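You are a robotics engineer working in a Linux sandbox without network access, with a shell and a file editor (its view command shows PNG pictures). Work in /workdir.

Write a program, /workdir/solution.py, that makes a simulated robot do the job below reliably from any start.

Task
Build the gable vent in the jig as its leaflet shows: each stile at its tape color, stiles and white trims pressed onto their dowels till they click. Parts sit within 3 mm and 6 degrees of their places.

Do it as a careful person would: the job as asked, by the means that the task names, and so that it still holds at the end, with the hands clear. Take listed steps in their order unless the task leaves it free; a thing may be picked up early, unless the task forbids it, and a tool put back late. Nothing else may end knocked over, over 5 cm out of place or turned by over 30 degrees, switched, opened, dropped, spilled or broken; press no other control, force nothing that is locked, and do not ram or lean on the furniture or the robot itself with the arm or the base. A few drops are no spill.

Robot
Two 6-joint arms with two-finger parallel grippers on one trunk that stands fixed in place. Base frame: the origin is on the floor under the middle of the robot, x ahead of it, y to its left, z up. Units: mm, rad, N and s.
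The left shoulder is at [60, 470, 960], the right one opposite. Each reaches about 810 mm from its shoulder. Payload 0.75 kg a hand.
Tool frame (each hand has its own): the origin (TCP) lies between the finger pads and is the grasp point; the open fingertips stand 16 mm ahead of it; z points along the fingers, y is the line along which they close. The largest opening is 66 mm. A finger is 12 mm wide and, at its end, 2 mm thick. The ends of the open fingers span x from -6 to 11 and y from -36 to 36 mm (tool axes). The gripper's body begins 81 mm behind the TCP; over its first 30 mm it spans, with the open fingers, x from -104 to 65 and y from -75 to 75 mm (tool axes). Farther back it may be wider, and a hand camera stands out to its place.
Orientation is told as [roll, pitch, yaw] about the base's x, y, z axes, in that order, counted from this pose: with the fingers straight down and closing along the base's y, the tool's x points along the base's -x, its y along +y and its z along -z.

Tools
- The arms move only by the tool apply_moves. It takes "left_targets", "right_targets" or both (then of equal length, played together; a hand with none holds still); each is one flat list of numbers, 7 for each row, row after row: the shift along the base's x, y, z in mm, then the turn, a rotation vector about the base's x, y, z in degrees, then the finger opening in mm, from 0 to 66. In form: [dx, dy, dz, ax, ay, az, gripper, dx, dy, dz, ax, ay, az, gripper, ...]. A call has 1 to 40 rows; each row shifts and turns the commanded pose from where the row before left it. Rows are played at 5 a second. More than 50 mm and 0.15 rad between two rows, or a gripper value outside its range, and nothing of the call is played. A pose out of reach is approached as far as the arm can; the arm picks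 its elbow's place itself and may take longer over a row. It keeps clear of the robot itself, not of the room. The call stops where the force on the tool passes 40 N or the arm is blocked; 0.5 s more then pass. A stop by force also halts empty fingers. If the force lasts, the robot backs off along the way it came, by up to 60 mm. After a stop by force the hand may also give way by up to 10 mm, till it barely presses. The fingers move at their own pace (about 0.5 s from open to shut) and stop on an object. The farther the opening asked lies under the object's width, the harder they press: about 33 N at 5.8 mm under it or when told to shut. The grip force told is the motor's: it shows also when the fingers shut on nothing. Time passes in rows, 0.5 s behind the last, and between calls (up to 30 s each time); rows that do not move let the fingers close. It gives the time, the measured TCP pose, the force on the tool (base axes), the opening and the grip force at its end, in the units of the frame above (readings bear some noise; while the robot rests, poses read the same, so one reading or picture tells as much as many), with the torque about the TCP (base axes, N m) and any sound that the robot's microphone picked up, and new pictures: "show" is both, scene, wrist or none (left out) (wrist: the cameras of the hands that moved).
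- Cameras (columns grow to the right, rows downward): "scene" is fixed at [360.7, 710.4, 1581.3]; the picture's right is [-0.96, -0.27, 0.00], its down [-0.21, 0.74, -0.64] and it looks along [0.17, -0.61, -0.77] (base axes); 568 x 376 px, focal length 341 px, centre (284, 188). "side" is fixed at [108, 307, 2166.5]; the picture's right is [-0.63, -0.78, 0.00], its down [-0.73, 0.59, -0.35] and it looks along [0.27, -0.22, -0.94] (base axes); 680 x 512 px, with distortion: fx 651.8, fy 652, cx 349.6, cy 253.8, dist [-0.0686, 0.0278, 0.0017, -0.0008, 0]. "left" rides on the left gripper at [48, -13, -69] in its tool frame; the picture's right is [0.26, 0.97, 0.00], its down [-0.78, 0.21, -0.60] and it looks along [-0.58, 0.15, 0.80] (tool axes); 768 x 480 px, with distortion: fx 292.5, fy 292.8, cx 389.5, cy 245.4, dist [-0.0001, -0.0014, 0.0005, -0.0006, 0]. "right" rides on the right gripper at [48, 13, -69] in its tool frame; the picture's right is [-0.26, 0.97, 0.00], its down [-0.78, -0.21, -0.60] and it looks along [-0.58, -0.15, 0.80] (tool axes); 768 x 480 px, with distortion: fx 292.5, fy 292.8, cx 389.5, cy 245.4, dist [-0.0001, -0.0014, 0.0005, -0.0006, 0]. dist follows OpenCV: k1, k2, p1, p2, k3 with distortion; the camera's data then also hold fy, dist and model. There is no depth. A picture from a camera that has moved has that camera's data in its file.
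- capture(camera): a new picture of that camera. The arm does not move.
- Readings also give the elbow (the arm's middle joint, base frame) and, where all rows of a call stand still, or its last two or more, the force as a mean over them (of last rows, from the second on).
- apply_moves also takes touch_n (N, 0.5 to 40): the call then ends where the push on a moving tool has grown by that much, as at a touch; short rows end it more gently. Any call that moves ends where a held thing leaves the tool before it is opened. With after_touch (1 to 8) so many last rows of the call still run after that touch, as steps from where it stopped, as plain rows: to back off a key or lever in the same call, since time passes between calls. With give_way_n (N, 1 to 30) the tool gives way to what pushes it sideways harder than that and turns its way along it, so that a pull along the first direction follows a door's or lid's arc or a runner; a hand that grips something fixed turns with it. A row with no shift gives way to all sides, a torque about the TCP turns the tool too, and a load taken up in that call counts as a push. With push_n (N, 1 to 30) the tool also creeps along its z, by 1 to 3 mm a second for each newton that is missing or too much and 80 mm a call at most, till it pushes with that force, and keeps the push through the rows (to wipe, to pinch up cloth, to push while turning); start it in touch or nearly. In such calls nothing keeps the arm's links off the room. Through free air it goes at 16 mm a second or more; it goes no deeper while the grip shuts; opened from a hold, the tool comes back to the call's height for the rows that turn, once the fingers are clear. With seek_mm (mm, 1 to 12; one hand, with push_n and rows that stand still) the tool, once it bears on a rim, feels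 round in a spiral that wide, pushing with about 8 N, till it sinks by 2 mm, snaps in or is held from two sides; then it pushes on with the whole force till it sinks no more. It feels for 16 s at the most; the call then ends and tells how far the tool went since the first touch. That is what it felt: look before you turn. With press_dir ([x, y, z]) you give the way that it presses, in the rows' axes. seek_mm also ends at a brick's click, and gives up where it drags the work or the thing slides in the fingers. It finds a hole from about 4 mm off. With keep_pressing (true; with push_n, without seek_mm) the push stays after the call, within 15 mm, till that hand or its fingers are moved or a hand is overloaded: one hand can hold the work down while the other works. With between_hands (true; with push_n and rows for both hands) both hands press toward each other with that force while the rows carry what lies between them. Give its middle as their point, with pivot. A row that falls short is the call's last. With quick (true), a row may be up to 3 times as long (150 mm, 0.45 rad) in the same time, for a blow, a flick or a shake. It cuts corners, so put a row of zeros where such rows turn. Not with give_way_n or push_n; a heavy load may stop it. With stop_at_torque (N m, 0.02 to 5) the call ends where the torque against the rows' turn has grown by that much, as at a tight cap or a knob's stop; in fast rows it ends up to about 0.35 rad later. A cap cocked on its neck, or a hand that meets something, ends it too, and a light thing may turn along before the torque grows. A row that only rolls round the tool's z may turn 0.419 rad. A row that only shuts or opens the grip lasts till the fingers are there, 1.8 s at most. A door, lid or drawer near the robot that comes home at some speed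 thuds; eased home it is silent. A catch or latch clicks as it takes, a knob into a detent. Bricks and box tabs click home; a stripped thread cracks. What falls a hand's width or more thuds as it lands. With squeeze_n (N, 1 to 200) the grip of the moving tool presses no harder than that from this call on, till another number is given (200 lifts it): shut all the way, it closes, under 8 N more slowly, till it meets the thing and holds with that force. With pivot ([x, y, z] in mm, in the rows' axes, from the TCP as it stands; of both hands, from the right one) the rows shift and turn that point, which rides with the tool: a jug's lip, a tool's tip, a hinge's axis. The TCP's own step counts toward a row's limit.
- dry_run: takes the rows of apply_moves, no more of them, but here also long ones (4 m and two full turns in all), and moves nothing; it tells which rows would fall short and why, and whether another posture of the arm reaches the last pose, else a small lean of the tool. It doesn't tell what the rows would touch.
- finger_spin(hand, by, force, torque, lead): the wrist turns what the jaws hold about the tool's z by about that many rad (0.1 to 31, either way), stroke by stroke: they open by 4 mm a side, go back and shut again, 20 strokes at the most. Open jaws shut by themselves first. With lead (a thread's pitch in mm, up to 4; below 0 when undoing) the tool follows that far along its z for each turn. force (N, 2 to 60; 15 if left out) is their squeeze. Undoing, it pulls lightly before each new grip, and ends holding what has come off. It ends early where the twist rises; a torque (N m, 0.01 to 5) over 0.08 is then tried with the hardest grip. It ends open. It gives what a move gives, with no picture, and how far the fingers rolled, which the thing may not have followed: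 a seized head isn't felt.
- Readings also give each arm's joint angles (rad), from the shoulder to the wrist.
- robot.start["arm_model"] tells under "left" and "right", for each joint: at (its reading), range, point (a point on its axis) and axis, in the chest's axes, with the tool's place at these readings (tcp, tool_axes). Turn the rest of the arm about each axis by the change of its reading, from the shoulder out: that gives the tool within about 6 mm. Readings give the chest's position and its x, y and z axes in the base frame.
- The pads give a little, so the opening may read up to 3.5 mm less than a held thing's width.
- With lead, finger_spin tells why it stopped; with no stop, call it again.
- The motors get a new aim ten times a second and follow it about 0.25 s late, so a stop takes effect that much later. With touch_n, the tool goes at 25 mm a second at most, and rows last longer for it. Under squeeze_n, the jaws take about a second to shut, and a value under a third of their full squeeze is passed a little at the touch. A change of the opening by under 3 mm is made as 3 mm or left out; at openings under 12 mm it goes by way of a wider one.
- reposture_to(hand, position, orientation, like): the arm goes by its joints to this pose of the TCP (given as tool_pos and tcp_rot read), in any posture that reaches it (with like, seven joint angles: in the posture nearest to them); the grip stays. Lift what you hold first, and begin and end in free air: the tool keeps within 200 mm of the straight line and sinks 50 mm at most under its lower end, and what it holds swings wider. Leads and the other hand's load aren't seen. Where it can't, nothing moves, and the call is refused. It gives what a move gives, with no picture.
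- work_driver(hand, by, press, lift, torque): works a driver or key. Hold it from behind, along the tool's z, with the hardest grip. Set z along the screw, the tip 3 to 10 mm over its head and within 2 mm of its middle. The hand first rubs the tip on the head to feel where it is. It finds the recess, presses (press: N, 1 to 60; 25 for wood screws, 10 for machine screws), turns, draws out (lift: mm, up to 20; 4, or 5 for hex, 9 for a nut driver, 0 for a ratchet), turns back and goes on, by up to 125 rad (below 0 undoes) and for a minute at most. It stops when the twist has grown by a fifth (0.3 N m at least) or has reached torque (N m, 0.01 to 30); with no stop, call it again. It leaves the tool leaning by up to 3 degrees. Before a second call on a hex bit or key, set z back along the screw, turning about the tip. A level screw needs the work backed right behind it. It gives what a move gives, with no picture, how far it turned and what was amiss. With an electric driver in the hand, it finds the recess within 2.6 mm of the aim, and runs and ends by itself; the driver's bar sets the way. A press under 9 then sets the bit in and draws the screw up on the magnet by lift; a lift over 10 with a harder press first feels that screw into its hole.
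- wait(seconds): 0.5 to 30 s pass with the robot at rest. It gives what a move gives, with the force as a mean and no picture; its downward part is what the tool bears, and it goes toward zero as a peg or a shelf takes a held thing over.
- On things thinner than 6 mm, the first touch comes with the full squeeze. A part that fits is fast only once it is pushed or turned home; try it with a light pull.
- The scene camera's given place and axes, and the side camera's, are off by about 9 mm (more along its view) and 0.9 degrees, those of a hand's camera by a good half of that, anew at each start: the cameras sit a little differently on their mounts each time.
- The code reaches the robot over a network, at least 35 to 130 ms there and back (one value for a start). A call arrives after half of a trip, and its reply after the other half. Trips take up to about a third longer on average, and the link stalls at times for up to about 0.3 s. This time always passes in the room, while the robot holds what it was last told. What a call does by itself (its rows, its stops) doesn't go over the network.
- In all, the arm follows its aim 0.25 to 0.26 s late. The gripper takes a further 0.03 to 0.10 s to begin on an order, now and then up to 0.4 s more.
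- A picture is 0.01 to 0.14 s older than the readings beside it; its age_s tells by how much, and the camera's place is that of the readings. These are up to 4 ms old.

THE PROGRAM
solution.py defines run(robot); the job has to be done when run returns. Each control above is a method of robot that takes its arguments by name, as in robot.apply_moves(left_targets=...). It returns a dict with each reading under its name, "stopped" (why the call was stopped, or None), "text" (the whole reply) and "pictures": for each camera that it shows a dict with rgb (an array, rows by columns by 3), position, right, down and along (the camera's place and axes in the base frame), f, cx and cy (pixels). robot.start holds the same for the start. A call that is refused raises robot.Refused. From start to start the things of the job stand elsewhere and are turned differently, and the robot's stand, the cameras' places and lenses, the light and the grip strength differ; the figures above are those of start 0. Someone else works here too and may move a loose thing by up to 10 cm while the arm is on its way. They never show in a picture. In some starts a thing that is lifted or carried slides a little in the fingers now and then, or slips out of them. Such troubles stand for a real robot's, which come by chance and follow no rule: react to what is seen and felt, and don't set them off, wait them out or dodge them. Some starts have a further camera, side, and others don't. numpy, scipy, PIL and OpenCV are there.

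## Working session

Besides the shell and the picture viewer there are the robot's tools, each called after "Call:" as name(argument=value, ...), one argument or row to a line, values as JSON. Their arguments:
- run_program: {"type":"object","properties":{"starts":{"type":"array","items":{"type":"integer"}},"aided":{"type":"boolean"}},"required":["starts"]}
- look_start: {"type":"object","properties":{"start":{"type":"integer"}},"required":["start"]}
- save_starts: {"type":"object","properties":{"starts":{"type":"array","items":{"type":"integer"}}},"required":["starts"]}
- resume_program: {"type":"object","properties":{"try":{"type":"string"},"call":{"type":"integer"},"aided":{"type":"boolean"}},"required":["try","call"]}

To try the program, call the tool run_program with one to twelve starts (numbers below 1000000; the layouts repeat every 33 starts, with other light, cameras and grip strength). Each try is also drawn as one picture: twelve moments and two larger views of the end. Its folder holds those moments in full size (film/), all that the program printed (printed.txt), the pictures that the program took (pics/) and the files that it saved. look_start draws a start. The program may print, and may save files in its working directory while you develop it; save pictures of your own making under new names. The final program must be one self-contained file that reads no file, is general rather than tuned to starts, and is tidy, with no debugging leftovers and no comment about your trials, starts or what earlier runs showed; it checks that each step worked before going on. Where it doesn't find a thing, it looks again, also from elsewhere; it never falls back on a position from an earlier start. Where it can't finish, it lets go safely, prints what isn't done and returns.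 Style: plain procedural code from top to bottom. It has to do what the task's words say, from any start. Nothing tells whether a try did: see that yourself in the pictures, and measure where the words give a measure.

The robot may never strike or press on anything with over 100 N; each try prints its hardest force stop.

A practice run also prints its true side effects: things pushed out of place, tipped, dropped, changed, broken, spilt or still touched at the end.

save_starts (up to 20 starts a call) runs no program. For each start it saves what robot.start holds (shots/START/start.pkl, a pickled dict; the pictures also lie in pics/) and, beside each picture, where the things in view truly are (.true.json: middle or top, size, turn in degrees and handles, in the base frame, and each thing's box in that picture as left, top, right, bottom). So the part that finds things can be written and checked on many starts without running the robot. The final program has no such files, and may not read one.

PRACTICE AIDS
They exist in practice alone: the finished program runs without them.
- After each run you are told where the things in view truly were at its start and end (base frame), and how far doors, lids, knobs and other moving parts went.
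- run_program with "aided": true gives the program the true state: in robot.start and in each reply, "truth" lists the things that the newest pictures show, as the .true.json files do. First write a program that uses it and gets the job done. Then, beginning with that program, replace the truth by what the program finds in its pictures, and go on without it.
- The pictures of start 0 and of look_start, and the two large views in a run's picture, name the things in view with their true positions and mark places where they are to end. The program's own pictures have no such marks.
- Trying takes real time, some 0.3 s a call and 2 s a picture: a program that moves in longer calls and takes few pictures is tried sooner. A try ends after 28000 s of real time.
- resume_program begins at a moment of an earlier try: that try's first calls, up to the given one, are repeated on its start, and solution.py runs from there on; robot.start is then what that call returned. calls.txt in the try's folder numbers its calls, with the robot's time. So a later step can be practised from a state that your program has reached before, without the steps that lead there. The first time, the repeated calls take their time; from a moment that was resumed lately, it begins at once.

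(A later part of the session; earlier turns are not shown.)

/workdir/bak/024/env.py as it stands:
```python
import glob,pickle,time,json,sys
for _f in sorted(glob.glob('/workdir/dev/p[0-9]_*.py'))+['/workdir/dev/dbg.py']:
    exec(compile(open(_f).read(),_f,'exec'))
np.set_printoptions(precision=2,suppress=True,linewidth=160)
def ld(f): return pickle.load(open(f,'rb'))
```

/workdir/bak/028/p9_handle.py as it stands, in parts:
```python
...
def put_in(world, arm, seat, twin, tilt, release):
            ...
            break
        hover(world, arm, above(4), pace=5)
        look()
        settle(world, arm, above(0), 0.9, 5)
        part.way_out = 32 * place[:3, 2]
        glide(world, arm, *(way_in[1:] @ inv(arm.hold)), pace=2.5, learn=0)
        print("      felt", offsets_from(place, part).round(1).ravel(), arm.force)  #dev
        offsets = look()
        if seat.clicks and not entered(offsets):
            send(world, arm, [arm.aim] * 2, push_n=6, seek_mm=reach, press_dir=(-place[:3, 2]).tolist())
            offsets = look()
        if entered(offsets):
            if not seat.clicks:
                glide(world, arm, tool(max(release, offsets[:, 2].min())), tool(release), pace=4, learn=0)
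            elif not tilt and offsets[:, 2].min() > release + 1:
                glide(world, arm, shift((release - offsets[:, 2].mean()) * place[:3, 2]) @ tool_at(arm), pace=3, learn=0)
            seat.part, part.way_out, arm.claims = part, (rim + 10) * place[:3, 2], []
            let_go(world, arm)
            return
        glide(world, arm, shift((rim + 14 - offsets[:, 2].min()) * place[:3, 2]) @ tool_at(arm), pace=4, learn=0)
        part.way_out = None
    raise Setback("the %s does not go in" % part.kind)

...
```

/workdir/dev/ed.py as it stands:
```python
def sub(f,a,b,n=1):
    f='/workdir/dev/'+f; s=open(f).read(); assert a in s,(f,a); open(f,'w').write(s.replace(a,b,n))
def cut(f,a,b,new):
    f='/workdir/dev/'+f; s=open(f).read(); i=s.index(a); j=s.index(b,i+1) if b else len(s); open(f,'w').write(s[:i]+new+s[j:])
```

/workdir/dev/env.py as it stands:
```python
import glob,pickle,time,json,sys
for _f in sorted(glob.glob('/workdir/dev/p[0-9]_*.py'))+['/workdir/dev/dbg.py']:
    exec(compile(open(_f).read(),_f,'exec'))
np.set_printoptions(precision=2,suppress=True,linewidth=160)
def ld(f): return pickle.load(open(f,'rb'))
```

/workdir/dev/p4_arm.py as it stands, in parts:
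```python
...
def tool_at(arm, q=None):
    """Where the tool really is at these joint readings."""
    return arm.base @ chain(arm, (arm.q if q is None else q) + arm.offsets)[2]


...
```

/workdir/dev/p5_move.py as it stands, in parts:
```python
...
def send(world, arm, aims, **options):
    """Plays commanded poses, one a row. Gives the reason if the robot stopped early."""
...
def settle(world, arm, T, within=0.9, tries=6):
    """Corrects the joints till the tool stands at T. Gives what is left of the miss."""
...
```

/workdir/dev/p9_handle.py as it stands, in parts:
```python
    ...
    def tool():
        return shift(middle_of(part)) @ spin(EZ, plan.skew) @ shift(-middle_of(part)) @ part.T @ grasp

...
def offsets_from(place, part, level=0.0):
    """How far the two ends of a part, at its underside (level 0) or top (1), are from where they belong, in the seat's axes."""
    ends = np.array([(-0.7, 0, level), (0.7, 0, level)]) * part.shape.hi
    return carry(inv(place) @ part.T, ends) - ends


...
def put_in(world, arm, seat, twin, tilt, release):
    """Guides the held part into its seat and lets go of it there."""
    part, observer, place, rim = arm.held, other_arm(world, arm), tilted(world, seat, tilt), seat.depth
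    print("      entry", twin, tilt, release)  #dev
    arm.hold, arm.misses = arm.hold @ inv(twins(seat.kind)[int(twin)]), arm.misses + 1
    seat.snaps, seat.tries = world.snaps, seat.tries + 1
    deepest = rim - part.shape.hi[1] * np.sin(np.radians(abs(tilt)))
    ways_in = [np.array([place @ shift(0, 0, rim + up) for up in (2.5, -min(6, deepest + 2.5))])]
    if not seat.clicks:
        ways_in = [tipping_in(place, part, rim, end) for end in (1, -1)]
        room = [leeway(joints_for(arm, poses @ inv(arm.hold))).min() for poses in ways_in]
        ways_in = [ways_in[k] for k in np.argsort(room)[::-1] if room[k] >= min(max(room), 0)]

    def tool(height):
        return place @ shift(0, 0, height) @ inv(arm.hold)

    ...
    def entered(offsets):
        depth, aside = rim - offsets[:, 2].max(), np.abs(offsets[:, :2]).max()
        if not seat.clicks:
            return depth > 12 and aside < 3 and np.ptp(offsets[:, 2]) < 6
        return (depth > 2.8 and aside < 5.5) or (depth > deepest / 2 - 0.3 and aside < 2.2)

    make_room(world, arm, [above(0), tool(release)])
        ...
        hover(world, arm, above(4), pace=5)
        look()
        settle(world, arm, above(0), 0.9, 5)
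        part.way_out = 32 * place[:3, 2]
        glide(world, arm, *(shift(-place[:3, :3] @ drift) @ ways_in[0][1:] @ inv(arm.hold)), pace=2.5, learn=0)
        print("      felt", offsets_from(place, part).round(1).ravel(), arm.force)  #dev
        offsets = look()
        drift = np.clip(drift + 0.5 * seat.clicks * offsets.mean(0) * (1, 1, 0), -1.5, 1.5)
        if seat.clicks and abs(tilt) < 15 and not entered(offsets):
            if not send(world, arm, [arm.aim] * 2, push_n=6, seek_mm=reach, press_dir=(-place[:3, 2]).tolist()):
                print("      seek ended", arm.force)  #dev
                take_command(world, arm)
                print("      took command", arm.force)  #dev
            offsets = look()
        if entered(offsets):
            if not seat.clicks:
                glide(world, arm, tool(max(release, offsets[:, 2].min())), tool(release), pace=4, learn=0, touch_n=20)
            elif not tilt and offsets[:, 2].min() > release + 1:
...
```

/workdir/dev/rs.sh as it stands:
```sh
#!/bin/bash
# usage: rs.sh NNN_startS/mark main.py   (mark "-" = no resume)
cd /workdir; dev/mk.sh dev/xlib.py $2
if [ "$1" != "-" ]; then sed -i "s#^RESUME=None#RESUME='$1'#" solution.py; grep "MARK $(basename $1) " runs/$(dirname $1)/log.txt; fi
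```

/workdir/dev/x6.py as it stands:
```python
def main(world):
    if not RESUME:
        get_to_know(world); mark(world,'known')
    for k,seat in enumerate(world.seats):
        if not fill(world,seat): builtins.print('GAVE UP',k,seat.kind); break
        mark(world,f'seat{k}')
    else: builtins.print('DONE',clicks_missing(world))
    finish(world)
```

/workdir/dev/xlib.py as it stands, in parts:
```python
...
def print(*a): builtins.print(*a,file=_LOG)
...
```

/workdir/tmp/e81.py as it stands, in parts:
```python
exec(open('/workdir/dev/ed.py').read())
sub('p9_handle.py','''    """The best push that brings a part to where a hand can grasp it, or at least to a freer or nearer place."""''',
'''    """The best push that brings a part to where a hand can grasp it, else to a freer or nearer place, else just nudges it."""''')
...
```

```bash
cd /workdir && cat > tmp/t80.py <<'E'
exec(open('/workdir/dev/env.py').read())
w=ld('runs/034_start240/world.pkl'); w8=ld('runs/034_start240/seat8.pkl')
n0=len(w8.log)
arm=w.arms[1]
for i,(side,start,goal,q,cmd,way,force,stopped) in enumerate(w.log[n0:n0+75]):
    if side=='right' and i>22:
        print(i,'goal',tool_at(arm,goal)[:3,3].round(1),'err',(tool_at(arm,q)-tool_at(arm,goal))[:3,3].round(1),'q',q.round(2),'dq',((q-goal)*1000).round(0),'cmd-q',((cmd-q)*1000).round(0),force)
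E
python3 tmp/t80.py | head -36 | tr -s ' '
```

```text
24 goal [643.9 -86. 894.3] err [ 2.2 -3.5 -1.5] q [0.43 0.98 0.72 0.68 0.85 1.61] dq [ -4. 3. -5. -10. 3. 6.] cmd-q [ -3. -16. -14. 13. -2. -12.] [-4. -1.7 0.8]
25 goal [643.9 -86. 844.3] err [0.1 1.6 1.3] q [0.44 1.04 0.77 0.75 0.76 1.52] dq [ 3. 1. -8. -8. 2. 6.] cmd-q [ -0. -15. 4. 16. -5. -15.] [0.5 0.2 0.7]
26 goal [643.9 -86. 844.3] err [-1.1 0.5 -0.8] q [0.44 1.04 0.78 0.76 0.77 1.52] dq [ 1. 2. -3. -0. 7. 3.] cmd-q [ -7. -37. 4. 13. -11. -15.] [ 4.9 1.6 -1.7]
27 goal [643.9 -86. 844.3] err [-0.9 -0.5 -3.4] q [0.44 1.04 0.78 0.76 0.76 1.51] dq [-1. 3. 3. 3. 0. -3.] cmd-q [ -6. -39. -1. 9. -7. -11.] [ 5.2 2.6 -1.5]
29 goal [650.5 -88. 826.5] err [-0.2 1.2 1.7] q [0.43 1.1 0.71 0.74 0.77 1.52] dq [ 1. 1. -7. -2. 6. 4.] cmd-q [ -8. -18. -6. 10. -11. -10.] [-6.7 -2. 0.2]
30 goal [650.5 -88. 826.5] err [0.2 0.7 1. ] q [0.43 1.1 0.72 0.74 0.76 1.52] dq [ 1. 0. -3. -0. 0. 1.] cmd-q [ -8. -38. 7. 12. -10. -15.] [ 3.9 2.3 -1.5]
31 goal [650.5 -88. 826.5] err [-0.8 0.1 -2.3] q [0.43 1.1 0.72 0.74 0.76 1.52] dq [ 0. 3. 2. 3. 0. -3.] cmd-q [ -8. -41. 4. 9. -11. -12.] [ 6.1 2.8 -2.4]
32 goal [650.5 -88. 826.5] err [ 0.3 0.1 -2.5] q [0.43 1.1 0.73 0.75 0.75 1.51] dq [ 0. 2. 7. 7. -12. -10.] cmd-q [ -8. -41. -16. 0. 2. 3.] [ 3.2 1.9 -2.1]
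33 goal [650.5 -88. 826.5] err [ 0.3 0.2 -2.5] q [0.43 1.1 0.73 0.75 0.75 1.51] dq [ 1. 2. 7. 7. -12. -10.] cmd-q [ -8. -42. -19. -3. 10. 8.] [ 4.5 2.4 -2.1]
34 goal [652.3 -88.3 822.6] err [-0.9 0.4 2.1] q [0.43 1.1 0.72 0.74 0.76 1.52] dq [ 2. -10. 14. -1. -7. -0.] cmd-q [-10. -10. -29. 2. 11. 3.] [-6.2 -2.7 -0.2]
35 goal [652.3 -88.3 822.6] err [0.3 1. 1.6] q [0.43 1.11 0.7 0.74 0.76 1.53] dq [ 2. -1. -3. -7. -2. 7.] cmd-q [-12. -14. -19. 11. 9. -4.] [-5.7 -2.6 -0.2]
36 goal [652.3 -88.3 822.6] err [-0.8 -0.2 -2.4] q [0.43 1.12 0.7 0.74 0.77 1.53] dq [ 0. 6. -7. -5. 8. 7.] cmd-q [-11. -21. -1. 13. -0. -14.] [-2.4 -1.2 0.2]
37 goal [652.3 -88.3 822.6] err [-0.4 -0.3 -3. ] q [0.43 1.12 0.7 0.74 0.77 1.52] dq [-0. 5. -2. -1. 1. 4.] cmd-q [-10. -43. -3. 11. 1. -14.] [ 6.2 2.5 -1.3]
38 goal [652.3 -88.3 822.6] err [-0.5 -0.7 -3.1] q [0.43 1.12 0.71 0.75 0.76 1.52] dq [-1. 4. 2. 3. -0. -2.] cmd-q [ -9. -44. -6. 8. 1. -10.] [ 6.9 3.6 -2.5]
39 goal [655.1 -88.3 816.3] err [0.7 1. 6.1] q [0.43 1.13 0.67 0.74 0.77 1.52] dq [-0. -8. -0. 4. 2. -2.] cmd-q [-10. -14. -17. 2. 2. -3.] [-8.6 -3.2 1.3]
40 goal [650.6 -87.4 834.3] err [ 0.6 -2.1 -2.7] q [0.43 1.09 0.73 0.74 0.77 1.52] dq [-3. 5. -4. -4. 4. -1.] cmd-q [ 1. -48. -1. 13. -3. -10.] [ 7.8 3.2 -2.1]
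41 goal [651.1 -88.3 826.1] err [ 0.6 -1. 6.2] q [0.43 1.08 0.73 0.75 0.76 1.51] dq [ -2. -15. 13. 4. -4. -7.] cmd-q [ -0. -7. -30. 5. 5. -4.] [-5.8 -2.2 0.6]
42 goal [651.1 -88.3 826.1] err [ 0.7 -1.1 2.8] q [0.43 1.09 0.72 0.74 0.76 1.51] dq [-2. -6. 2. -1. 2. -2.] cmd-q [ 1. -9. -26. 5. 4. -0.] [-5.6 -2.4 0.5]
43 goal [651.1 -88.3 826.1] err [ 1.3 -0.6 0.5] q [0.43 1.1 0.71 0.74 0.76 1.52] dq [-2. 3. -6. 0. 1. -0.] cmd-q [ 2. -15. -19. 7. 1. -1.] [-5.6 -3.3 -0.2]
44 goal [651.1 -88.3 826.1] err [-1.3 -0.4 -5.2] q [0.43 1.1 0.72 0.75 0.76 1.51] dq [-1. 6. 5. 9. -1. -5.] cmd-q [ 2. -39. -14. -2. 3. 4.] [ 6.4 3.2 -1.4]
45 goal [651.1 -88.3 826.1] err [1.5 1.1 4.1] q [0.43 1.1 0.7 0.74 0.77 1.53] dq [ 1. 2. -16. -7. 7. 10.] cmd-q [ 1. -38. -8. 6. -2. -8.] [-3.2 -0.4 -0.6]
46 goal [651.1 -88.3 826.1] err [ 0.3 -1.3 -2.1] q [0.43 1.1 0.71 0.73 0.77 1.53] dq [ -0. 6. -10. -17. 7. 10.] cmd-q [ -4. -33. 3. 18. -8. -13.] [ 4.4 1.8 -0.3]
47 goal [651.1 -88.3 826.1] err [-1.1 -0.9 -5.9] q [0.43 1.1 0.72 0.74 0.76 1.52] dq [ 0. 5. 6. -1. -4. 4.] cmd-q [ -4. -36. -8. 11. -1. -12.] [ 5.2 2.2 -2. ]
48 goal [651.1 -88.3 826.1] err [-0.3 -0.1 -2.1] q [0.43 1.1 0.72 0.74 0.76 1.52] dq [ 0. 4. -3. -2. 1. 2.] cmd-q [ -4. -37. -15. 12. -2. -12.] [-2.2 -0.3 -1.7]
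49 goal [651.1 -88.3 826.1] err [-0.3 0.3 -0.7] q [0.43 1.1 0.71 0.74 0.77 1.51] dq [-0. 5. -7. 1. 6. -3.] cmd-q [ -4. -40. 3. 11. -10. -8.] [ 0.4 -0.1 -0.7]
50 goal [651.1 -88.3 826.1] err [-0.9 -0.4 -4.7] q [0.43 1.1 0.72 0.74 0.76 1.52] dq [ 0. 7. 0. -1. 0. -1.] cmd-q [ 4. -44. -0. 9. -7. -3.] [ 6. 2.4 -1.6]
51 goal [ 639.4 -110.8 871.3] err [-0.3 0.4 -5.1] q [0.4 0.93 0.91 0.77 0.77 1.48] dq [ 1. 6. 6. 7. -10. -7.] cmd-q [ -5. -46. -6. 5. 5. -2.] [ 6.5 2.9 -2.2]
52 goal [643.8 -88.3 842.6] err [-4.7 1.6 -2.8] q [0.44 1.02 0.81 0.74 0.75 1.51] dq [ 7. -9. 21. -8. -6. -1.] cmd-q [ -3. 1. -41. 7. 5. 4.] [-4.2 -2.7 1.1]
53 goal [643.8 -88.3 842.6] err [-0.4 -1.7 -2.3] q [0.43 1.03 0.8 0.75 0.75 1.51] dq [-1. -2. 10. -0. -4. -1.] cmd-q [ -6. -1. -40. 6. 8. 4.] [-2.5 -0.9 -1. ]
54 goal [643.8 -88.3 842.6] err [ 0.2 -0.7 -1.8] q [0.43 1.03 0.8 0.75 0.75 1.51] dq [-2. 2. 4. 7. -4. -3.] cmd-q [ 3. -4. -39. -1. 9. 7.] [-4.1 -2.4 -0.5]
56 goal [650.7 -88. 826.3] err [ 0.2 -0.8 -1.4] q [0.43 1.1 0.72 0.75 0.76 1.51] dq [-2. 4. -3. 5. 4. -6.] cmd-q [ -4. -7. -34. -6. 3. 12.] [-5. -2.4 0.6]
57 goal [650.7 -88. 826.3] err [ 0.4 -1.2 -1.6] q [0.43 1.1 0.72 0.75 0.77 1.51] dq [-3. 5. -6. 0. 6. -2.] cmd-q [ 6. -30. -17. -3. -2. 11.] [ 1. 0.7 -1. ]
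58 goal [650.7 -88. 826.3] err [-0.2 -0.7 -1.9] q [0.43 1.1 0.72 0.75 0.76 1.51] dq [-1. 4. -4. -4. 5. 2.] cmd-q [ 5. -32. -16. 1. -4. 8.] [ 0.5 0.4 -1.7]
59 goal [650.7 -88. 826.3] err [-0.6 -0.1 -3.3] q [0.43 1.1 0.73 0.75 0.76 1.51] dq [ 1. 3. 3. -0. -5. -4.] cmd-q [ 4. -33. -21. 2. 3. 7.] [ 5.7 2.2 -1.6]
60 goal [650.7 -88. 826.3] err [ 0.4 0.7 -0.1] q [0.43 1.1 0.71 0.74 0.77 1.52] dq [ 1. 6. -12. -5. 5. 11.] cmd-q [ -4. -37. -21. 7. -3. -0.] [-0.8 0.8 -1.4]
61 goal [653.1 -87.8 822.8] err [0. 1.5 3.4] q [0.43 1.1 0.72 0.76 0.75 1.5 ] dq [ 2. -11. 16. 14. -15. -15.] cmd-q [ -6. -3. -43. -9. 13. 14.] [ 3.1 1.2 -0.4]
```

```bash
cd /workdir && python3 - <<'E'
exec(open('dev/ed.py').read())
sub('p9_handle.py','''        return (depth > 2.8 and aside < 5.5) or (depth > deepest / 2 - 0.3 and aside < 2.2)
''','''        return aside < (5.5 if depth > 2.8 else 2.2 if depth > deepest / 2 - 0.3 else min(depth + 1.2, 2.2) if steep else 0)
''')
sub('p9_handle.py','''    deepest = rim - part.shape.hi[1] * np.sin(np.radians(abs(tilt)))
''','''    deepest, steep = rim - part.shape.hi[1] * np.sin(np.radians(abs(tilt))), abs(tilt) > 15
''')
sub('p9_handle.py','''        if seat.clicks and abs(tilt) < 15 and not entered(offsets):
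            if not send(''','''        if seat.clicks and not entered(offsets):
            if steep:
                free_sag = arm.sag
                settle(world, arm, tool(rim - deepest), 1.0, 5)
                arm.sag = free_sag
                print("      worked in", offsets_from(place, part).round(1).ravel(), arm.force)  #dev
            elif not send(''')
E
dev/rs.sh - dev/x6.py; cat dev/sm.sh
```

```text
#!/bin/bash
# summary of runs NNN
for d in /workdir/runs/$1_*; do echo "== $(basename $d): $(grep -c 'MARK seat' $d/log.txt) seated; $(cat $d/printed.txt | tail -1 | cut -c1-80)"; grep -B1 "^SETBACK" $d/log.txt | grep -v "^--" | cut -c1-${2:-150} | awk '/^SETBACK/{print "   ",prev,"@",$2,$3;next}{prev=$0}'; grep -A12 Traceback $d/log.txt | tail -4 | cut -c1-200; done
```

Call:
run_program(
  starts=[339,330,372,322,323,327,315],
  aided=true,
)

```text
start 339: the program ran to its end; ended at 1605 s after 911 calls; force stops 0; side effects: none; picture: runs/036_start339/film.png
truly, at the start (base frame, mm): end board middle [600.0, -270.0, 773.0], turned -85.0 degrees; end board middle [634.0, -267.0, 773.0], turned -85.0 degrees; cedar slat middle [431.0, -284.0, 770.0], turned -85.0 degrees; cedar slat middle [465.0, -281.0, 770.0], turned -85.0 degrees; cedar slat middle [498.0, -278.0, 770.0], turned -85.0 degrees; cedar slat middle [532.0, -275.0, 770.0], turned -85.0 degrees; cedar slat middle [566.0, -273.0, 770.0], turned -85.0 degrees; blue taped stile middle [545.0, 180.0, 767.0], turned -8.0 degrees; green taped stile middle [629.0, 240.0, 767.0], turned -180.0 degrees; long trim middle [675.0, 312.0, 749.0], turned 2.0 degrees; long trim middle [556.0, 417.0, 749.0], turned 6.0 degrees; short trim middle [527.0, -526.0, 749.0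], turned -148.0 degrees; short trim middle [707.0, -428.0, 749.0], turned 62.0 degrees; slat rack middle [532.0, -275.0, 750.0], turned -85.0 degrees; screen frame middle [580.0, -20.0, 753.0], turned -90.0 degrees
truly, at the end (base frame, mm): end board middle [580.0, -140.0, 779.0], turned 180.0 degrees; end board middle [580.0, 98.0, 779.0], turned 0.0 degrees; cedar slat middle [580.0, -103.0, 772.0], turned 180.0 degrees; cedar slat middle [581.0, -63.0, 772.0], turned 0.0 degrees; cedar slat middle [581.0, -23.0, 772.0], turned 0.0 degrees; cedar slat middle [581.0, 17.0, 772.0], turned 0.0 degrees; cedar slat middle [580.0, 57.0, 772.0], turned 0.0 degrees; blue taped stile middle [501.0, -21.0, 779.0], turned -90.0 degrees; green taped stile middle [659.0, -21.0, 779.0], turned -90.0 degrees; long trim middle [662.0, -21.0, 805.0], turned -90.0 degrees; long trim middle [498.0, -21.0, 805.0], turned -90.0 degrees; short trim middle [580.0, -140.0, 805.0], turned 180.0 degrees; short trim middle [580.0, 98.0, 805.0], turned -180.0 degrees; slat rack middle [529.0, -276.0, 750.0], turned -86.0 degrees
DONE 0

start 330: the program ran to its end; ended at 1526 s after 899 calls; force stops 0; side effects: none; picture: runs/036_start330/film.png
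truly, at the start (base frame, mm): end board middle [638.0, -321.0, 773.0], turned -103.0 degrees; end board middle [671.0, -328.0, 773.0], turned -103.0 degrees; cedar slat middle [472.0, -283.0, 770.0], turned -103.0 degrees; cedar slat middle [505.0, -291.0, 770.0], turned -103.0 degrees; cedar slat middle [538.0, -298.0, 770.0], turned -103.0 degrees; cedar slat middle [571.0, -306.0, 770.0], turned -103.0 degrees; cedar slat middle [605.0, -313.0, 770.0], turned -103.0 degrees; blue taped stile middle [594.0, 169.0, 767.0], turned 0.0 degrees; green taped stile middle [642.0, 236.0, 767.0], turned 11.0 degrees; long trim middle [563.0, 323.0, 749.0], turned -3.0 degrees; long trim middle [556.0, 429.0, 749.0], turned 162.0 degrees; short trim middle [509.0, -491.0, 749.0], turned 172.0 degrees; short trim middle [639.0, -486.0, 749.0], turned -94.0 degrees; slat rack middle [571.0, -306.0, 750.0], turned -103.0 degrees; screen frame middle [580.0, -20.0, 753.0], turned -90.0 degrees
truly, at the end (base frame, mm): end board middle [580.0, -139.0, 779.0], turned 180.0 degrees; end board middle [579.0, 99.0, 779.0], turned 0.0 degrees; cedar slat middle [580.0, -21.0, 772.0], turned 0.0 degrees; cedar slat middle [580.0, 59.0, 772.0], turned 0.0 degrees; cedar slat middle [580.0, -101.0, 772.0], turned -180.0 degrees; cedar slat middle [580.0, -61.0, 772.0], turned 0.0 degrees; cedar slat middle [580.0, 19.0, 772.0], turned -180.0 degrees; blue taped stile middle [501.0, -19.0, 779.0], turned -90.0 degrees; green taped stile middle [659.0, -19.0, 779.0], turned -90.0 degrees; long trim middle [498.0, -19.0, 805.0], turned -90.0 degrees; long trim middle [662.0, -19.0, 805.0], turned 90.0 degrees; short trim middle [580.0, -139.0, 805.0], turned 0.0 degrees; short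 trim middle [579.0, 99.0, 805.0], turned 0.0 degrees; slat rack middle [565.0, -305.0, 750.0], turned -103.0 degrees
DONE 0

start 372: the program ran to its end; ended at 1653 s after 947 calls; force stops 0; side effects: none; picture: runs/036_start372/film.png
truly, at the start (base frame, mm): end board middle [600.0, -270.0, 773.0], turned -85.0 degrees; end board middle [634.0, -267.0, 773.0], turned -85.0 degrees; cedar slat middle [431.0, -284.0, 770.0], turned -85.0 degrees; cedar slat middle [465.0, -281.0, 770.0], turned -85.0 degrees; cedar slat middle [498.0, -278.0, 770.0], turned -85.0 degrees; cedar slat middle [532.0, -276.0, 770.0], turned -85.0 degrees; cedar slat middle [566.0, -273.0, 770.0], turned -85.0 degrees; blue taped stile middle [545.0, 180.0, 767.0], turned -8.0 degrees; green taped stile middle [629.0, 240.0, 767.0], turned 180.0 degrees; long trim middle [675.0, 312.0, 749.0], turned 2.0 degrees; long trim middle [556.0, 417.0, 749.0], turned 6.0 degrees; short trim middle [527.0, -526.0, 749.0], turned -148.0 degrees; short trim middle [707.0, -428.0, 749.0], turned 62.0 degrees; screen frame middle [580.0, -20.0, 753.0], turned -90.0 degrees; slat rack middle [532.0, -276.0, 750.0], turned -85.0 degrees
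truly, at the end (base frame, mm): end board middle [579.0, -139.0, 779.0], turned 180.0 degrees; end board middle [580.0, 100.0, 779.0], turned 0.0 degrees; cedar slat middle [579.0, -101.0, 772.0], turned 180.0 degrees; cedar slat middle [580.0, -61.0, 772.0], turned 0.0 degrees; cedar slat middle [581.0, -21.0, 772.0], turned 0.0 degrees; cedar slat middle [580.0, 19.0, 772.0], turned 180.0 degrees; cedar slat middle [580.0, 59.0, 772.0], turned 0.0 degrees; blue taped stile middle [501.0, -19.0, 779.0], turned -90.0 degrees; green taped stile middle [659.0, -20.0, 779.0], turned -90.0 degrees; long trim middle [662.0, -20.0, 805.0], turned -90.0 degrees; long trim middle [498.0, -19.0, 805.0], turned -90.0 degrees; short trim middle [579.0, -139.0, 805.0], turned 180.0 degrees; short trim middle [580.0, 100.0, 805.0], turned 180.0 degrees; slat rack middle [537.0, -275.0, 750.0], turned -85.0 degrees
DONE 0

start 322: the program ran to its end; ended at 1497 s after 806 calls; force stops 1, the hardest at 46 N; side effects: none; picture: runs/036_start322/film.png
truly, at the start (base frame, mm): end board middle [607.0, -180.0, 773.0], turned -80.0 degrees; end board middle [640.0, -174.0, 773.0], turned -80.0 degrees; cedar slat middle [440.0, -210.0, 770.0], turned -80.0 degrees; cedar slat middle [473.0, -204.0, 770.0], turned -80.0 degrees; cedar slat middle [506.0, -198.0, 770.0], turned -80.0 degrees; cedar slat middle [540.0, -192.0, 770.0], turned -80.0 degrees; cedar slat middle [573.0, -186.0, 770.0], turned -80.0 degrees; blue taped stile middle [599.0, 263.0, 767.0], turned -1.0 degrees; green taped stile middle [609.0, 340.0, 767.0], turned -1.0 degrees; long trim middle [583.0, 394.0, 749.0], turned 2.0 degrees; long trim middle [601.0, 500.0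, 749.0], turned -8.0 degrees; short trim middle [517.0, -372.0, 749.0], turned 151.0 degrees; short trim middle [746.0, -279.0, 749.0], turned -135.0 degrees; screen frame middle [580.0, 80.0, 753.0], turned -90.0 degrees; slat rack middle [540.0, -192.0, 750.0], turned -80.0 degrees
truly, at the end (base frame, mm): end board middle [579.0, -39.0, 779.0], turned 180.0 degrees; end board middle [580.0, 199.0, 779.0], turned 0.0 degrees; cedar slat middle [579.0, -2.0, 772.0], turned 0.0 degrees; cedar slat middle [579.0, 38.0, 772.0], turned 180.0 degrees; cedar slat middle [580.0, 78.0, 772.0], turned 180.0 degrees; cedar slat middle [581.0, 118.0, 772.0], turned 180.0 degrees; cedar slat middle [580.0, 158.0, 772.0], turned 180.0 degrees; blue taped stile middle [501.0, 80.0, 779.0], turned -90.0 degrees; green taped stile middle [659.0, 79.0, 779.0], turned -90.0 degrees; long trim middle [498.0, 80.0, 805.0], turned -90.0 degrees; long trim middle [662.0, 79.0, 805.0], turned -90.0 degrees; short trim middle [579.0, -39.0, 805.0], turned 180.0 degrees; short trim middle [580.0, 199.0, 805.0], turned 0.0 degrees; slat rack middle [536.0, -192.0, 750.0], turned -80.0 degrees
DONE 0

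start 323: the program ran to its end; ended at 1513 s after 788 calls; force stops 0; side effects: none; picture: runs/036_start323/film.png
truly, at the start (base frame, mm): end board middle [639.0, -233.0, 773.0], turned -90.0 degrees; end board middle [673.0, -233.0, 773.0], turned -90.0 degrees; cedar slat middle [469.0, -233.0, 770.0], turned -90.0 degrees; cedar slat middle [503.0, -233.0, 770.0], turned -90.0 degrees; cedar slat middle [537.0, -233.0, 770.0], turned -90.0 degrees; cedar slat middle [571.0, -233.0, 770.0], turned -90.0 degrees; cedar slat middle [605.0, -233.0, 770.0], turned -90.0 degrees; blue taped stile middle [575.0, 218.0, 767.0], turned 4.0 degrees; green taped stile middle [576.0, 295.0, 767.0], turned 2.0 degrees; long trim middle [608.0, 356.0, 749.0], turned -1.0 degrees; long trim middle [638.0, 491.0, 749.0], turned 6.0 degrees; short trim middle [509.0, -438.0, 749.0], turned -89.0 degrees; short trim middle [655.0, -452.0, 749.0], turned 117.0 degrees; slat rack middle [571.0, -233.0, 750.0], turned -90.0 degrees; screen frame middle [580.0, 30.0, 753.0], turned -90.0 degrees
truly, at the end (base frame, mm): end board middle [581.0, -88.0, 779.0], turned -180.0 degrees; end board middle [581.0, 149.0, 779.0], turned 0.0 degrees; cedar slat middle [581.0, -51.0, 772.0], turned -180.0 degrees; cedar slat middle [582.0, 69.0, 772.0], turned 0.0 degrees; cedar slat middle [582.0, -11.0, 772.0], turned 0.0 degrees; cedar slat middle [581.0, 29.0, 772.0], turned 0.0 degrees; cedar slat middle [581.0, 109.0, 772.0], turned -180.0 degrees; blue taped stile middle [502.0, 31.0, 779.0], turned -90.0 degrees; green taped stile middle [660.0, 31.0, 779.0], turned -90.0 degrees; long trim middle [663.0, 31.0, 805.0], turned -90.0 degrees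; long trim middle [499.0, 31.0, 805.0], turned -90.0 degrees; short trim middle [581.0, -88.0, 805.0], turned 180.0 degrees; short trim middle [581.0, 149.0, 805.0], turned 0.0 degrees; slat rack middle [564.0, -233.0, 750.0], turned -90.0 degrees
DONE 0

start 327: the program ran to its end; ended at 1596 s after 915 calls; force stops 0; side effects: none; picture: runs/036_start327/film.png
truly, at the start (base frame, mm): end board middle [667.0, -262.0, 773.0], turned -94.0 degrees; end board middle [701.0, -265.0, 773.0], turned -94.0 degrees; cedar slat middle [497.0, -249.0, 770.0], turned -94.0 degrees; cedar slat middle [531.0, -252.0, 770.0], turned -94.0 degrees; cedar slat middle [565.0, -255.0, 770.0], turned -94.0 degrees; cedar slat middle [599.0, -257.0, 770.0], turned -94.0 degrees; cedar slat middle [633.0, -260.0, 770.0], turned -94.0 degrees; blue taped stile middle [523.0, 234.0, 767.0], turned -3.0 degrees; green taped stile middle [547.0, 282.0, 767.0], turned 1.0 degrees; long trim middle [578.0, 400.0, 749.0], turned -8.0 degrees; long trim middle [576.0, 548.0, 749.0], turned 18.0 degrees; short trim middle [495.0, -370.0, 749.0], turned 0.0 degrees; short trim middle [553.0, -468.0, 749.0], turned 1.0 degrees; slat rack middle [599.0, -257.0, 750.0], turned -94.0 degrees; screen frame middle [580.0, 30.0, 753.0], turned -90.0 degrees
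truly, at the end (base frame, mm): end board middle [581.0, -91.0, 779.0], turned 180.0 degrees; end board middle [582.0, 147.0, 779.0], turned 0.0 degrees; cedar slat middle [582.0, -13.0, 772.0], turned 180.0 degrees; cedar slat middle [580.0, 27.0, 772.0], turned 0.0 degrees; cedar slat middle [582.0, 67.0, 772.0], turned 0.0 degrees; cedar slat middle [581.0, -53.0, 772.0], turned 0.0 degrees; cedar slat middle [580.0, 107.0, 772.0], turned 180.0 degrees; blue taped stile middle [502.0, 29.0, 779.0], turned -90.0 degrees; green taped stile middle [660.0, 29.0, 779.0], turned -90.0 degrees; long trim middle [499.0, 29.0, 805.0], turned -90.0 degrees; long trim middle [663.0, 29.0, 805.0], turned -90.0 degrees; short trim middle [581.0, -91.0, 805.0], turned 180.0 degrees; short trim middle [582.0, 147.0, 805.0], turned 1.0 degrees; slat rack middle [589.0, -257.0, 750.0], turned -95.0 degrees
DONE 0

start 315: the program ran to its end; ended at 1421 s after 814 calls; force stops 0; side effects: none; picture: runs/036_start315/film.png
truly, at the start (base frame, mm): end board middle [553.0, -272.0, 773.0], turned -75.0 degrees; end board middle [586.0, -263.0, 773.0], turned -75.0 degrees; cedar slat middle [389.0, -315.0, 770.0], turned -75.0 degrees; cedar slat middle [422.0, -306.0, 770.0], turned -75.0 degrees; cedar slat middle [454.0, -297.0, 770.0], turned -75.0 degrees; cedar slat middle [487.0, -289.0, 770.0], turned -75.0 degrees; cedar slat middle [520.0, -280.0, 770.0], turned -75.0 degrees; blue taped stile middle [626.0, 170.0, 767.0], turned -5.0 degrees; green taped stile middle [519.0, 233.0, 767.0], turned 0.0 degrees; long trim middle [499.0, 316.0, 749.0], turned 176.0 degrees; long trim middle [495.0, 460.0, 749.0], turned 154.0 degrees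; short trim middle [407.0, -492.0, 749.0], turned 121.0 degrees; short trim middle [681.0, -471.0, 749.0], turned -103.0 degrees; slat rack middle [487.0, -289.0, 750.0], turned -75.0 degrees; screen frame middle [530.0, -20.0, 753.0], turned -90.0 degrees
truly, at the end (base frame, mm): end board middle [530.0, -139.0, 779.0], turned 0.0 degrees; end board middle [531.0, 100.0, 779.0], turned 0.0 degrees; cedar slat middle [530.0, -101.0, 772.0], turned 180.0 degrees; cedar slat middle [530.0, -61.0, 772.0], turned 0.0 degrees; cedar slat middle [531.0, -21.0, 772.0], turned 180.0 degrees; cedar slat middle [530.0, 19.0, 772.0], turned 180.0 degrees; cedar slat middle [531.0, 59.0, 772.0], turned 0.0 degrees; blue taped stile middle [451.0, -20.0, 779.0], turned -90.0 degrees; green taped stile middle [609.0, -20.0, 779.0], turned -90.0 degrees; long trim middle [448.0, -20.0, 805.0], turned -90.0 degrees; long trim middle [612.0, -20.0, 805.0], turned 90.0 degrees; short trim middle [530.0, -139.0, 805.0], turned 0.0 degrees; short trim middle [531.0, 100.0, 805.0], turned 0.0 degrees; slat rack middle [483.0, -290.0, 750.0], turned -76.0 degrees
DONE 0
```

```bash
cd /workdir; mkdir -p bak/036 && cp dev/p*.py bak/036/; dev/sm.sh 036; for d in runs/036_*; do echo "== $d"; awk '/plan /{p=$0} /entry/{on=($3>15); if(on)print p "  tilt " $3} /MARK|plan /{if(!/put in/)on=0} on&&/felt|worked/{f=1;w=$1;next} on&&f&&/seen at/{print w $0;f=0} on&&/seated at|long trim:/{print; on=0}' $d/log.txt | cut -c1-110; done
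```

```text
== 036_start315: 13 seated; DONE 0
== 036_start322: 13 seated; DONE 0
    long trim: stopped in row 5 (left hand): the force on the tool passed its limit at 46 N (the readings are from after the stop); the commanded pose is  @ 577 208
== 036_start323: 13 seated; DONE 0
== 036_start327: 13 seated; DONE 0
    short trim: the short trim is not home @ 832 254
    short trim: the left hand does not get to its place @ 867 259
== 036_start330: 13 seated; DONE 0
    long trim: the long trim has slipped out of the left hand @ 661 212
    long trim: the long trim has slipped out of the left hand @ 688 227
== 036_start339: 13 seated; DONE 0
== 036_start372: 13 seated; DONE 0
== runs/036_start315
  plan long trim left w40x40a-40 13.3 put in 590  tilt 24.0
felt      seen at [ 1.2  0.7  8.   1.2 -0.5  7.9]
      seated at [-0.  -0.1  2.4 -0.  -0.4  1.8] [ 0.3  0.2 -0.1]
== runs/036_start322
  plan long trim left w40x40a-20 15.8 put in 542  tilt 24.0
felt      seen at [ 1.1  1.9 10.   1.1  2.8  9.8]
worked      seen at [-0.   0.1  9.  -0.   0.4  7.5]
      seated at [0.4 0.5 2.  0.4 0.9 2. ] [0.1 0.  0.1]
== runs/036_start323
  plan long trim left w40x80a-40 19.1 put in 555  tilt 24.0
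felt      seen at [1.4 0.8 8.8 1.4 0.3 9.9]
worked      seen at [ 0.4  0.2  9.2  0.4  0.8 10.4]
      seated at [ 0.9 -0.7  2.9  0.8  0.5  1.6] [0.7 0.4 0.4]
== runs/036_start327
  plan long trim left w40x-60a40 16.4 put in 600  tilt 24.0
felt      seen at [ 1.6  2.8 11.7  1.6  0.9 13.6]
worked      seen at [-0.3  0.6  9.5 -0.3 -0.   8.9]
      seated at [0.7 2.5 2.  0.7 1.2 1.3] [ 0.9  0.2 -0.4]
== runs/036_start330
  plan long trim left w40x100a-40 22.3 put in 602  tilt 24.0
felt      seen at [ 1.8  0.7  9.3  1.8  0.4 11.7]
worked      seen at [0.2 0.4 8.9 0.2 0.1 9.2]
      seated at [0.6 1.8 1.6 0.6 1.8 0.8] [ 1.4  0.2 -0. ]
== runs/036_start339
  plan long trim right w40x60a-40 16.9 put in 683  tilt 24.0
felt      seen at [-1.3  2.2  9.7 -1.3  1.7  9.3]
worked      seen at [-0.8  0.8  8.3 -0.8  0.4  8.6]
      seated at [1.  1.8 1.9 1.  0.7 1.4] [ 0.2  0.1 -0.3]
== runs/036_start372
  plan long trim right w40x60a-40 17.1 put in 659  tilt 24.0
felt      seen at [-0.3  1.3 11.4 -0.3  1.2 10.1]
worked      seen at [ 0.3  0.9 10.6  0.3  0.2  9.4]
felt      seen at [-0.5  0.5 11.  -0.5  1.3 10.1]
worked      seen at [-0.4  1.6 10.8 -0.4  1.4  9.8]
felt      seen at [ 0.2  0.6 11.1  0.2  1.4  9.3]
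worked      seen at [-0.   1.  10.6 -0.   1.4  9.4]
felt      seen at [0.6 0.1 9.9 0.6 1.1 9.5]
      seated at [0.4 0.4 2.5 0.4 0.1 1.7] [ 0.6  0.2 -0.1]
```

```bash
cd /workdir && show(){ n=$(grep -n "^SETBACK $2" runs/$1/log.txt | cut -d: -f1); sed -n "$((n-$3)),$((n+$4))p" runs/$1/log.txt | grep -v "slip guess" | cut -c1-170; }; echo ==322; show 036_start322 577 12 14; echo ==327; show 036_start327 832 34 50; echo ==330; show 036_start330 661 10 45
```

```text
==322
      seen at [-0.   0.1  9.  -0.   0.4  7.5]
      let go 50.4 [ 1.1 -1.1 -3.2] [ 5.9 -3.6 -1. ]
   207 fit long trim left 0.9 257 0.92 487 3.73
   208 fit long trim right 0.94 230 0.92 487 3.73
      seated at [0.4 0.5 2.  0.4 0.9 2. ] [0.1 0.  0.1]
      push at 0 cost 2.7 lean 48
      press left 4 [-2.5  1.6  4.7] [ 0.6  0.1  2.6 -0.8  0.3 -0.3] [ 2.  -0.7 -1.6]
  >> 575 heard: snap
      press left 30 [-6.7  2.7 24.4] [ 6.   9.9 15.9 -6.6  2.1 -0.3] [17.8 -7.9 -2.8]
      press left 1 [-8.4  5.2 14.8] [ 4.8  7.8 15.  -3.8  1.3  0. ] [15.6 -7.3 -3.9]
  >> 577 stopped in row 5 (left hand): the force on the tool passed its limit at 46 N (the readings are from after the stop); the commanded pose is now the measured one
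long trim: stopped in row 5 (left hand): the force on the tool passed its limit at 46 N (the readings are from after the stop); the commanded pose is now the measured one
SETBACK 577 208 [([583.0, 394.0, 749.0], 2, [740.0, 758.0]), ([660.0, 81.0, 809.0], -90, [800.0, 819.0])]
   209 fit long trim left 0.86 238 0.91 591 49.39
   210 fit long trim right 0.94 353 0.91 591 49.39
      seated at [2.4 1.6 4.7 2.4 0.4 4.5] [ 2.2  0.  -0.3]
      push at 9 cost 5.4 lean 46
      press left 4 [-3.3  1.3  5.9] [ 0.2  3.6 -1.1 -0.6  0.  -0. ] [ 1.4 -1.   3.3]
      press left 30 [-6.2  2.3 24.6] [ 5.2 14.8  9.4 -6.6  1.5  0.4] [16.1 -7.8  3.9]
      press left 1 [ 4.6 -3.4  8.5] [ 1.6  6.2  1.6 -3.5  0.8  0.7] [ 5.1 -2.5  3.3]
   211 fit long trim left 0.96 185 0.93 447 73.32
   212 fit long trim right 0.91 262 0.93 447 73.32
      seated at [ 1.1 -0.9  3.3  1.1 -0.4  1.9] [0.7 0.4 0.1]
      push at -65 cost 1.7 lean 35
      press left 4 [ 2.6 -1.1  3.1] [-0.7  4.9 -2.4 -1.1 -0.3  0.5] [ 2.5 -1.2  4.8]
      press left 30 [-8.5  4.4 25.1] [-3.8 17.5  5.8 -6.7 -1.3 -0.2] [16.4 -7.6  5.3]
      press left 1 [ 3.9 -1.9  8.8] [-1.   8.8 -0.1 -3.7 -0.3  0.1] [ 6.8 -2.5  5.1]
==327
      let go 50.4 [ 1.   0.7 -1.9] [ 3.6  2.5 -0.7]
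  plan short trim left w40x-35a50 4.0 put in 793
      entry 0.0 0.0 1.0
   245 fit short trim left 0.9 62 0.91 147 8.4
   246 fit short trim right 0.92 85 0.91 147 8.4
      hold change [-2.5 -1.5  1.7  0.1  0.3 -0.2]
   247 fit short trim left 0.81 39 0.9 119 7.68
   248 fit short trim right 0.95 80 0.9 119 7.68
      hold change [-0.1  0.2 -1.1 -0.1 -0.2  0.1]
      seen at [ 0.2 -1.  16.8  0.2 -0.7 17.4]
      felt [ 0.5 -0.8  7.9  0.5 -0.5  8.1] [-8.8  5.   7.4]
   249 fit short trim left 0.97 38 0.96 119 7.87
   250 fit short trim right 0.95 81 0.96 119 7.87
      hold change [-0.2 -0.   0.2 -0.4 -0.4 -0.1]
      seen at [ 0.3 -0.8  7.8  0.3 -0.5  8.7]
  >> 811 the left tool went since the first touch: [0.6, -0.9, -6.2] | stopped in row 2 (left hand): it sank and bears again, or is held from two sides; the commanded pos
   251 fit short trim left 0.95 37 0.92 111 2.36
   252 fit short trim right 0.91 74 0.92 111 2.36
      hold change [-0.9  0.   0.8  0.3 -0.4 -0.5]
      seen at [-0.1 -1.7  1.9 -0.2 -0.   2.2]
      let go 56.3 [ 5.2 -2.7 10. ] [ 1.9 -2.4 -1.2]
      push at 0 cost 0.7 lean 15
      press left 4 [-1.6  1.4  8.3] [-1.6 -3.9  2.9  1.  -0.2 -0.2] [ 3.8 -2.9 -1.7]
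  >> 824 heard: snap
      press left 26 [-2.9  2.3 24.7] [ -2.9 -10.    6.2   3.6  -1.1  -0. ] [ 8.7 -7.7 -3.4]
      press left 1 [-0.7  0.   4.4] [ 1.9  1.1  2.2  0.7  0.6 -0.2] [-1.8 -0.6 -2.5]
   253 fit short trim left 0.46 59 0.66 196 19.46
   254 fit short trim right 0.82 137 0.66 196 19.46
      seated at [-3.9  2.  11.2 -3.9  2.4 12.9] [-0.2 -1.2  0.3]
short trim: the short trim is not home
SETBACK 832 254 [([581.0, -89.0, 805.0], 180, [796.0, 814.0]), ([581.0, 150.0, 805.0], 1, [796.0, 814.0])]
  plan short trim left w40x0a40 2.8 pick up 833
   255 fit short trim left 0.73 90 0.73 90 14.93
      resting short trim [ 4.3 -2.1 -7.   0.  -2.6 -0.8] [0.76] True
   256 fit short trim left 0.98 155 0.97 274 11.75
   257 fit short trim left 0.95 119 0.97 274 11.75
      resting short trim [-0.5  0.7 -5.  -0.1  3.4  1.1] [0.98 0.95] True
      holes -0.005955696 0.1
      closed left 39.2 of 40.0 squeeze 32.3
  plan short trim left w40x0a40 2.8 put in 849
      entry 0.0 0.0 1.0
   258 fit short trim left 0.87 94 0.74 161 11.65
   259 fit short trim right 0.61 67 0.74 161 11.65
      hold change [ 0.4  0.4 -3.2  1.2 -1.4  0.5]
short trim: the left hand does not get to its place
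SETBACK 867 259 [([579.0, -87.0, 806.0], 179, [797.0, 816.0]), ([579.0, 152.0, 817.0], 0, [808.0, 827.0])]
  plan short trim left w40x0a40 9.8 put in 869
      entry 0.0 0.0 1.0
   260 fit short trim left 0.88 100 0.78 192 10.03
   261 fit short trim right 0.7 92 0.78 192 10.03
      hold change [-0.1  1.5 -1.8  2.5 -0.8  0.7]
   262 fit short trim left 0.84 105 0.81 186 33.28
   263 fit short trim right 0.77 81 0.81 186 33.28
      hold change [-1.4 -1.1 -3.3  1.4 -0.5 -0.1]
      seen at [-1.4 -0.2  9.7 -1.4 -0.1  9.7]
      felt [ 2.1 -0.3  9.4  2.1 -1.1 10.9] [ 0.9 -0.9 -4.7]
   264 fit short trim left 0.86 104 0.8 192 38.36
   265 fit short trim right 0.73 88 0.8 192 38.36
      hold change [ 0.4  1.5 -0.2  0.7  0.6 -0.3]
      seen at [ 2.6  1.4  9.7  2.6  0.1 10.2]
  >> 900 the left tool went since the first touch: [-5.6, 0.4, -9.5] | stopped in row 2 (left hand): it sank and bears again, or is held from two sides; the commanded pos
   266 fit short trim left 0.92 110 0.85 189 9.29
   267 fit short trim right 0.77 79 0.85 189 9.29
      hold change [-0.2  0.4  6.8  0.7  1.1 -0.3]
      seen at [-0.7 -0.2  1.3 -0.7  0.4  1. ]
      let go 53.5 [ 9.5 -6.5 23.9] [ 3.7 -2.2 -1.1]
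   268 fit short trim left 0.92 181 0.93 356 5.79
   269 fit short trim right 0.95 175 0.93 356 5.79
      seated at [ 0.5 -0.9  0.3  0.5 -0.1  0.3] [0.3 0.  0.6]
MARK seat12 911
==330
      resting long trim [ 0.9 -1.7 -1.3  0.5 -0.3 -0.2] [0.64] True
   211 fit long trim left 0.99 189 0.79 362 0.99
   212 fit long trim left 0.64 173 0.79 362 0.99
      resting long trim [-0.4  1.8 -1.1  0.7  0.3  0.3] [1.   0.68] True
      holes -0.005086899 0.1
      closed left 39.4 of 40.0 squeeze 29.6
  plan long trim left w40x20a-20 5.2 put in 658
      entry 1.0 0.0 1.0
  >> 661 stopped in row 4 (left hand): the held thing left the tool; the commanded pose is now the measured one
long trim: the long trim has slipped out of the left hand
SETBACK 661 212 [([572.0, 277.0, 749.0], -8, [740.0, 758.0]), ([663.0, -21.0, 805.0], 90, [796.0, 814.0])]
   213 search long trim [571.38 278.7  749.2 ] 172.58 0.89 349 1.0 1.0
   214 search long trim [526.18 284.55 748.94] 172.57 0.73 269 1.0 1.0
   215 search long trim [614.1  273.04 749.09] 172.42 0.7 253 1.0 1.0
   216 search long trim [639.87 269.55 749.09] 172.35 0.63 223 1.0 1.0
   217 search long trim [578.04 283.87 764.  ] 173.18 0.28 117 1.0 1.0
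   218 search long trim [557.86 284.51 761.03] 174.39 0.24 103 1.0 1.0
   219 search long trim [405.65 389.7  758.93] 89.46 0.28 48 1.0 0.99
   220 search long trim [761.98 147.34 757.71] 88.09 0.23 62 1.0 1.0
      guess 1.83 [571.83 278.98 756.01] [-0.99  0.13  0.  ] [-0.  0. -1.]
   221 search long trim [571.34 278.74 749.18] 172.58 0.91 353 1.0 1.0
      guess 1.25 [573.05 278.76 751.7 ] [ 0.99 -0.13  0.  ] [-0.  0.  1.]
   222 search long trim [571.41 278.74 749.46] -7.45 0.9 349 1.0 1.0
      guess 0.66 [572.16 280.15 788.49] [ 0.99 -0.13 -0.  ] [-0.11 -0.86  0.5 ]
   223 search long trim [570.62 275.34 770.45] -7.44 0.49 216 1.0 1.0
      guess 0.57 [383.48 167.92 759.62] [ 0.01 -1.   -0.03] [-0.99 -0.01  0.1 ]
   224 search long trim [380.53 168.13 760.36] -94.36 0.06 15 1.0 0.75
   again long trim True [571.34 278.74 749.18] 172.58023638160043
  plan long trim left w40x0a-30 4.7 pick up 675
   225 fit long trim left 0.93 332 0.93 332 0.48
      resting long trim [ 1.3 -1.  -0.6 -0.6  0.6 -0.3] [0.93] True
   226 fit long trim left 1.0 218 0.96 548 1.09
   227 fit long trim left 0.93 330 0.96 548 1.09
      resting long trim [-0.   0.7  0.8  0.1 -0.5  0.3] [1.   0.93] True
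      holes -0.007953167 0.1
      closed left 39.4 of 40.0 squeeze 30.0
  plan long trim left w40x0a-30 3.7 put in 687
      entry 1.0 0.0 1.0
  >> 688 stopped in row 10 (left hand): the held thing left the tool; the commanded pose is now the measured one
long trim: the long trim has slipped out of the left hand
SETBACK 688 227 [([581.0, 265.0, 749.0], 8, [740.0, 758.0]), ([663.0, -21.0, 805.0], 90, [796.0, 814.0])]
   228 search long trim [580.97 267.37 749.  ] 8.61 0.89 339 1.0 1.0
   229 search long trim [526.4  259.14 748.83] 8.6 0.7 260 1.0 1.0
   230 search long trim [614.87 272.54 748.88] 8.67 0.72 261 1.0 1.0
   231 search long trim [671.64 280.68 749.13] 8.33 0.61 207 1.0 1.0
   232 search long trim [586.97 271.32 761.28] 8.56 0.28 104 1.0 1.0
   233 search long trim [543.94 266.62 764.63] 6.86 0.2 76 1.0 1.0
   234 search long trim [756.65 146.07 761.44] 177.81 0.23 20 1.0 1.0
   235 search long trim [565.29 263.9  759.36] 3.79 0.15 58 1.0 1.0
      guess 1.68 [581.55 266.15 760.08] [0.99 0.15 0.01] [-0.03  0.21 -0.98]
   236 search long trim [580.83 267.8  749.38] 8.61 0.88 324 1.0 1.0
      guess 1.45 [585.72 268.36 756.72] [-0.99 -0.15 -0.01] [ 0.01  0.   -1.  ]
   237 search long trim [581.09 267.43 748.97] -171.4 0.87 330 1.0 1.0
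      guess 0.54 [574.93 272.51 839.83] [0.99 0.15 0.  ] [ 0.14 -0.94 -0.31]
   238 search long trim [576.02 265.93 838.6 ] 9.22 0.31 138 1.0 1.0
      guess 0.53 [570.02 283.1  791.81] [0.92 0.28 0.28] [ 0.27  0.08 -0.96]
```

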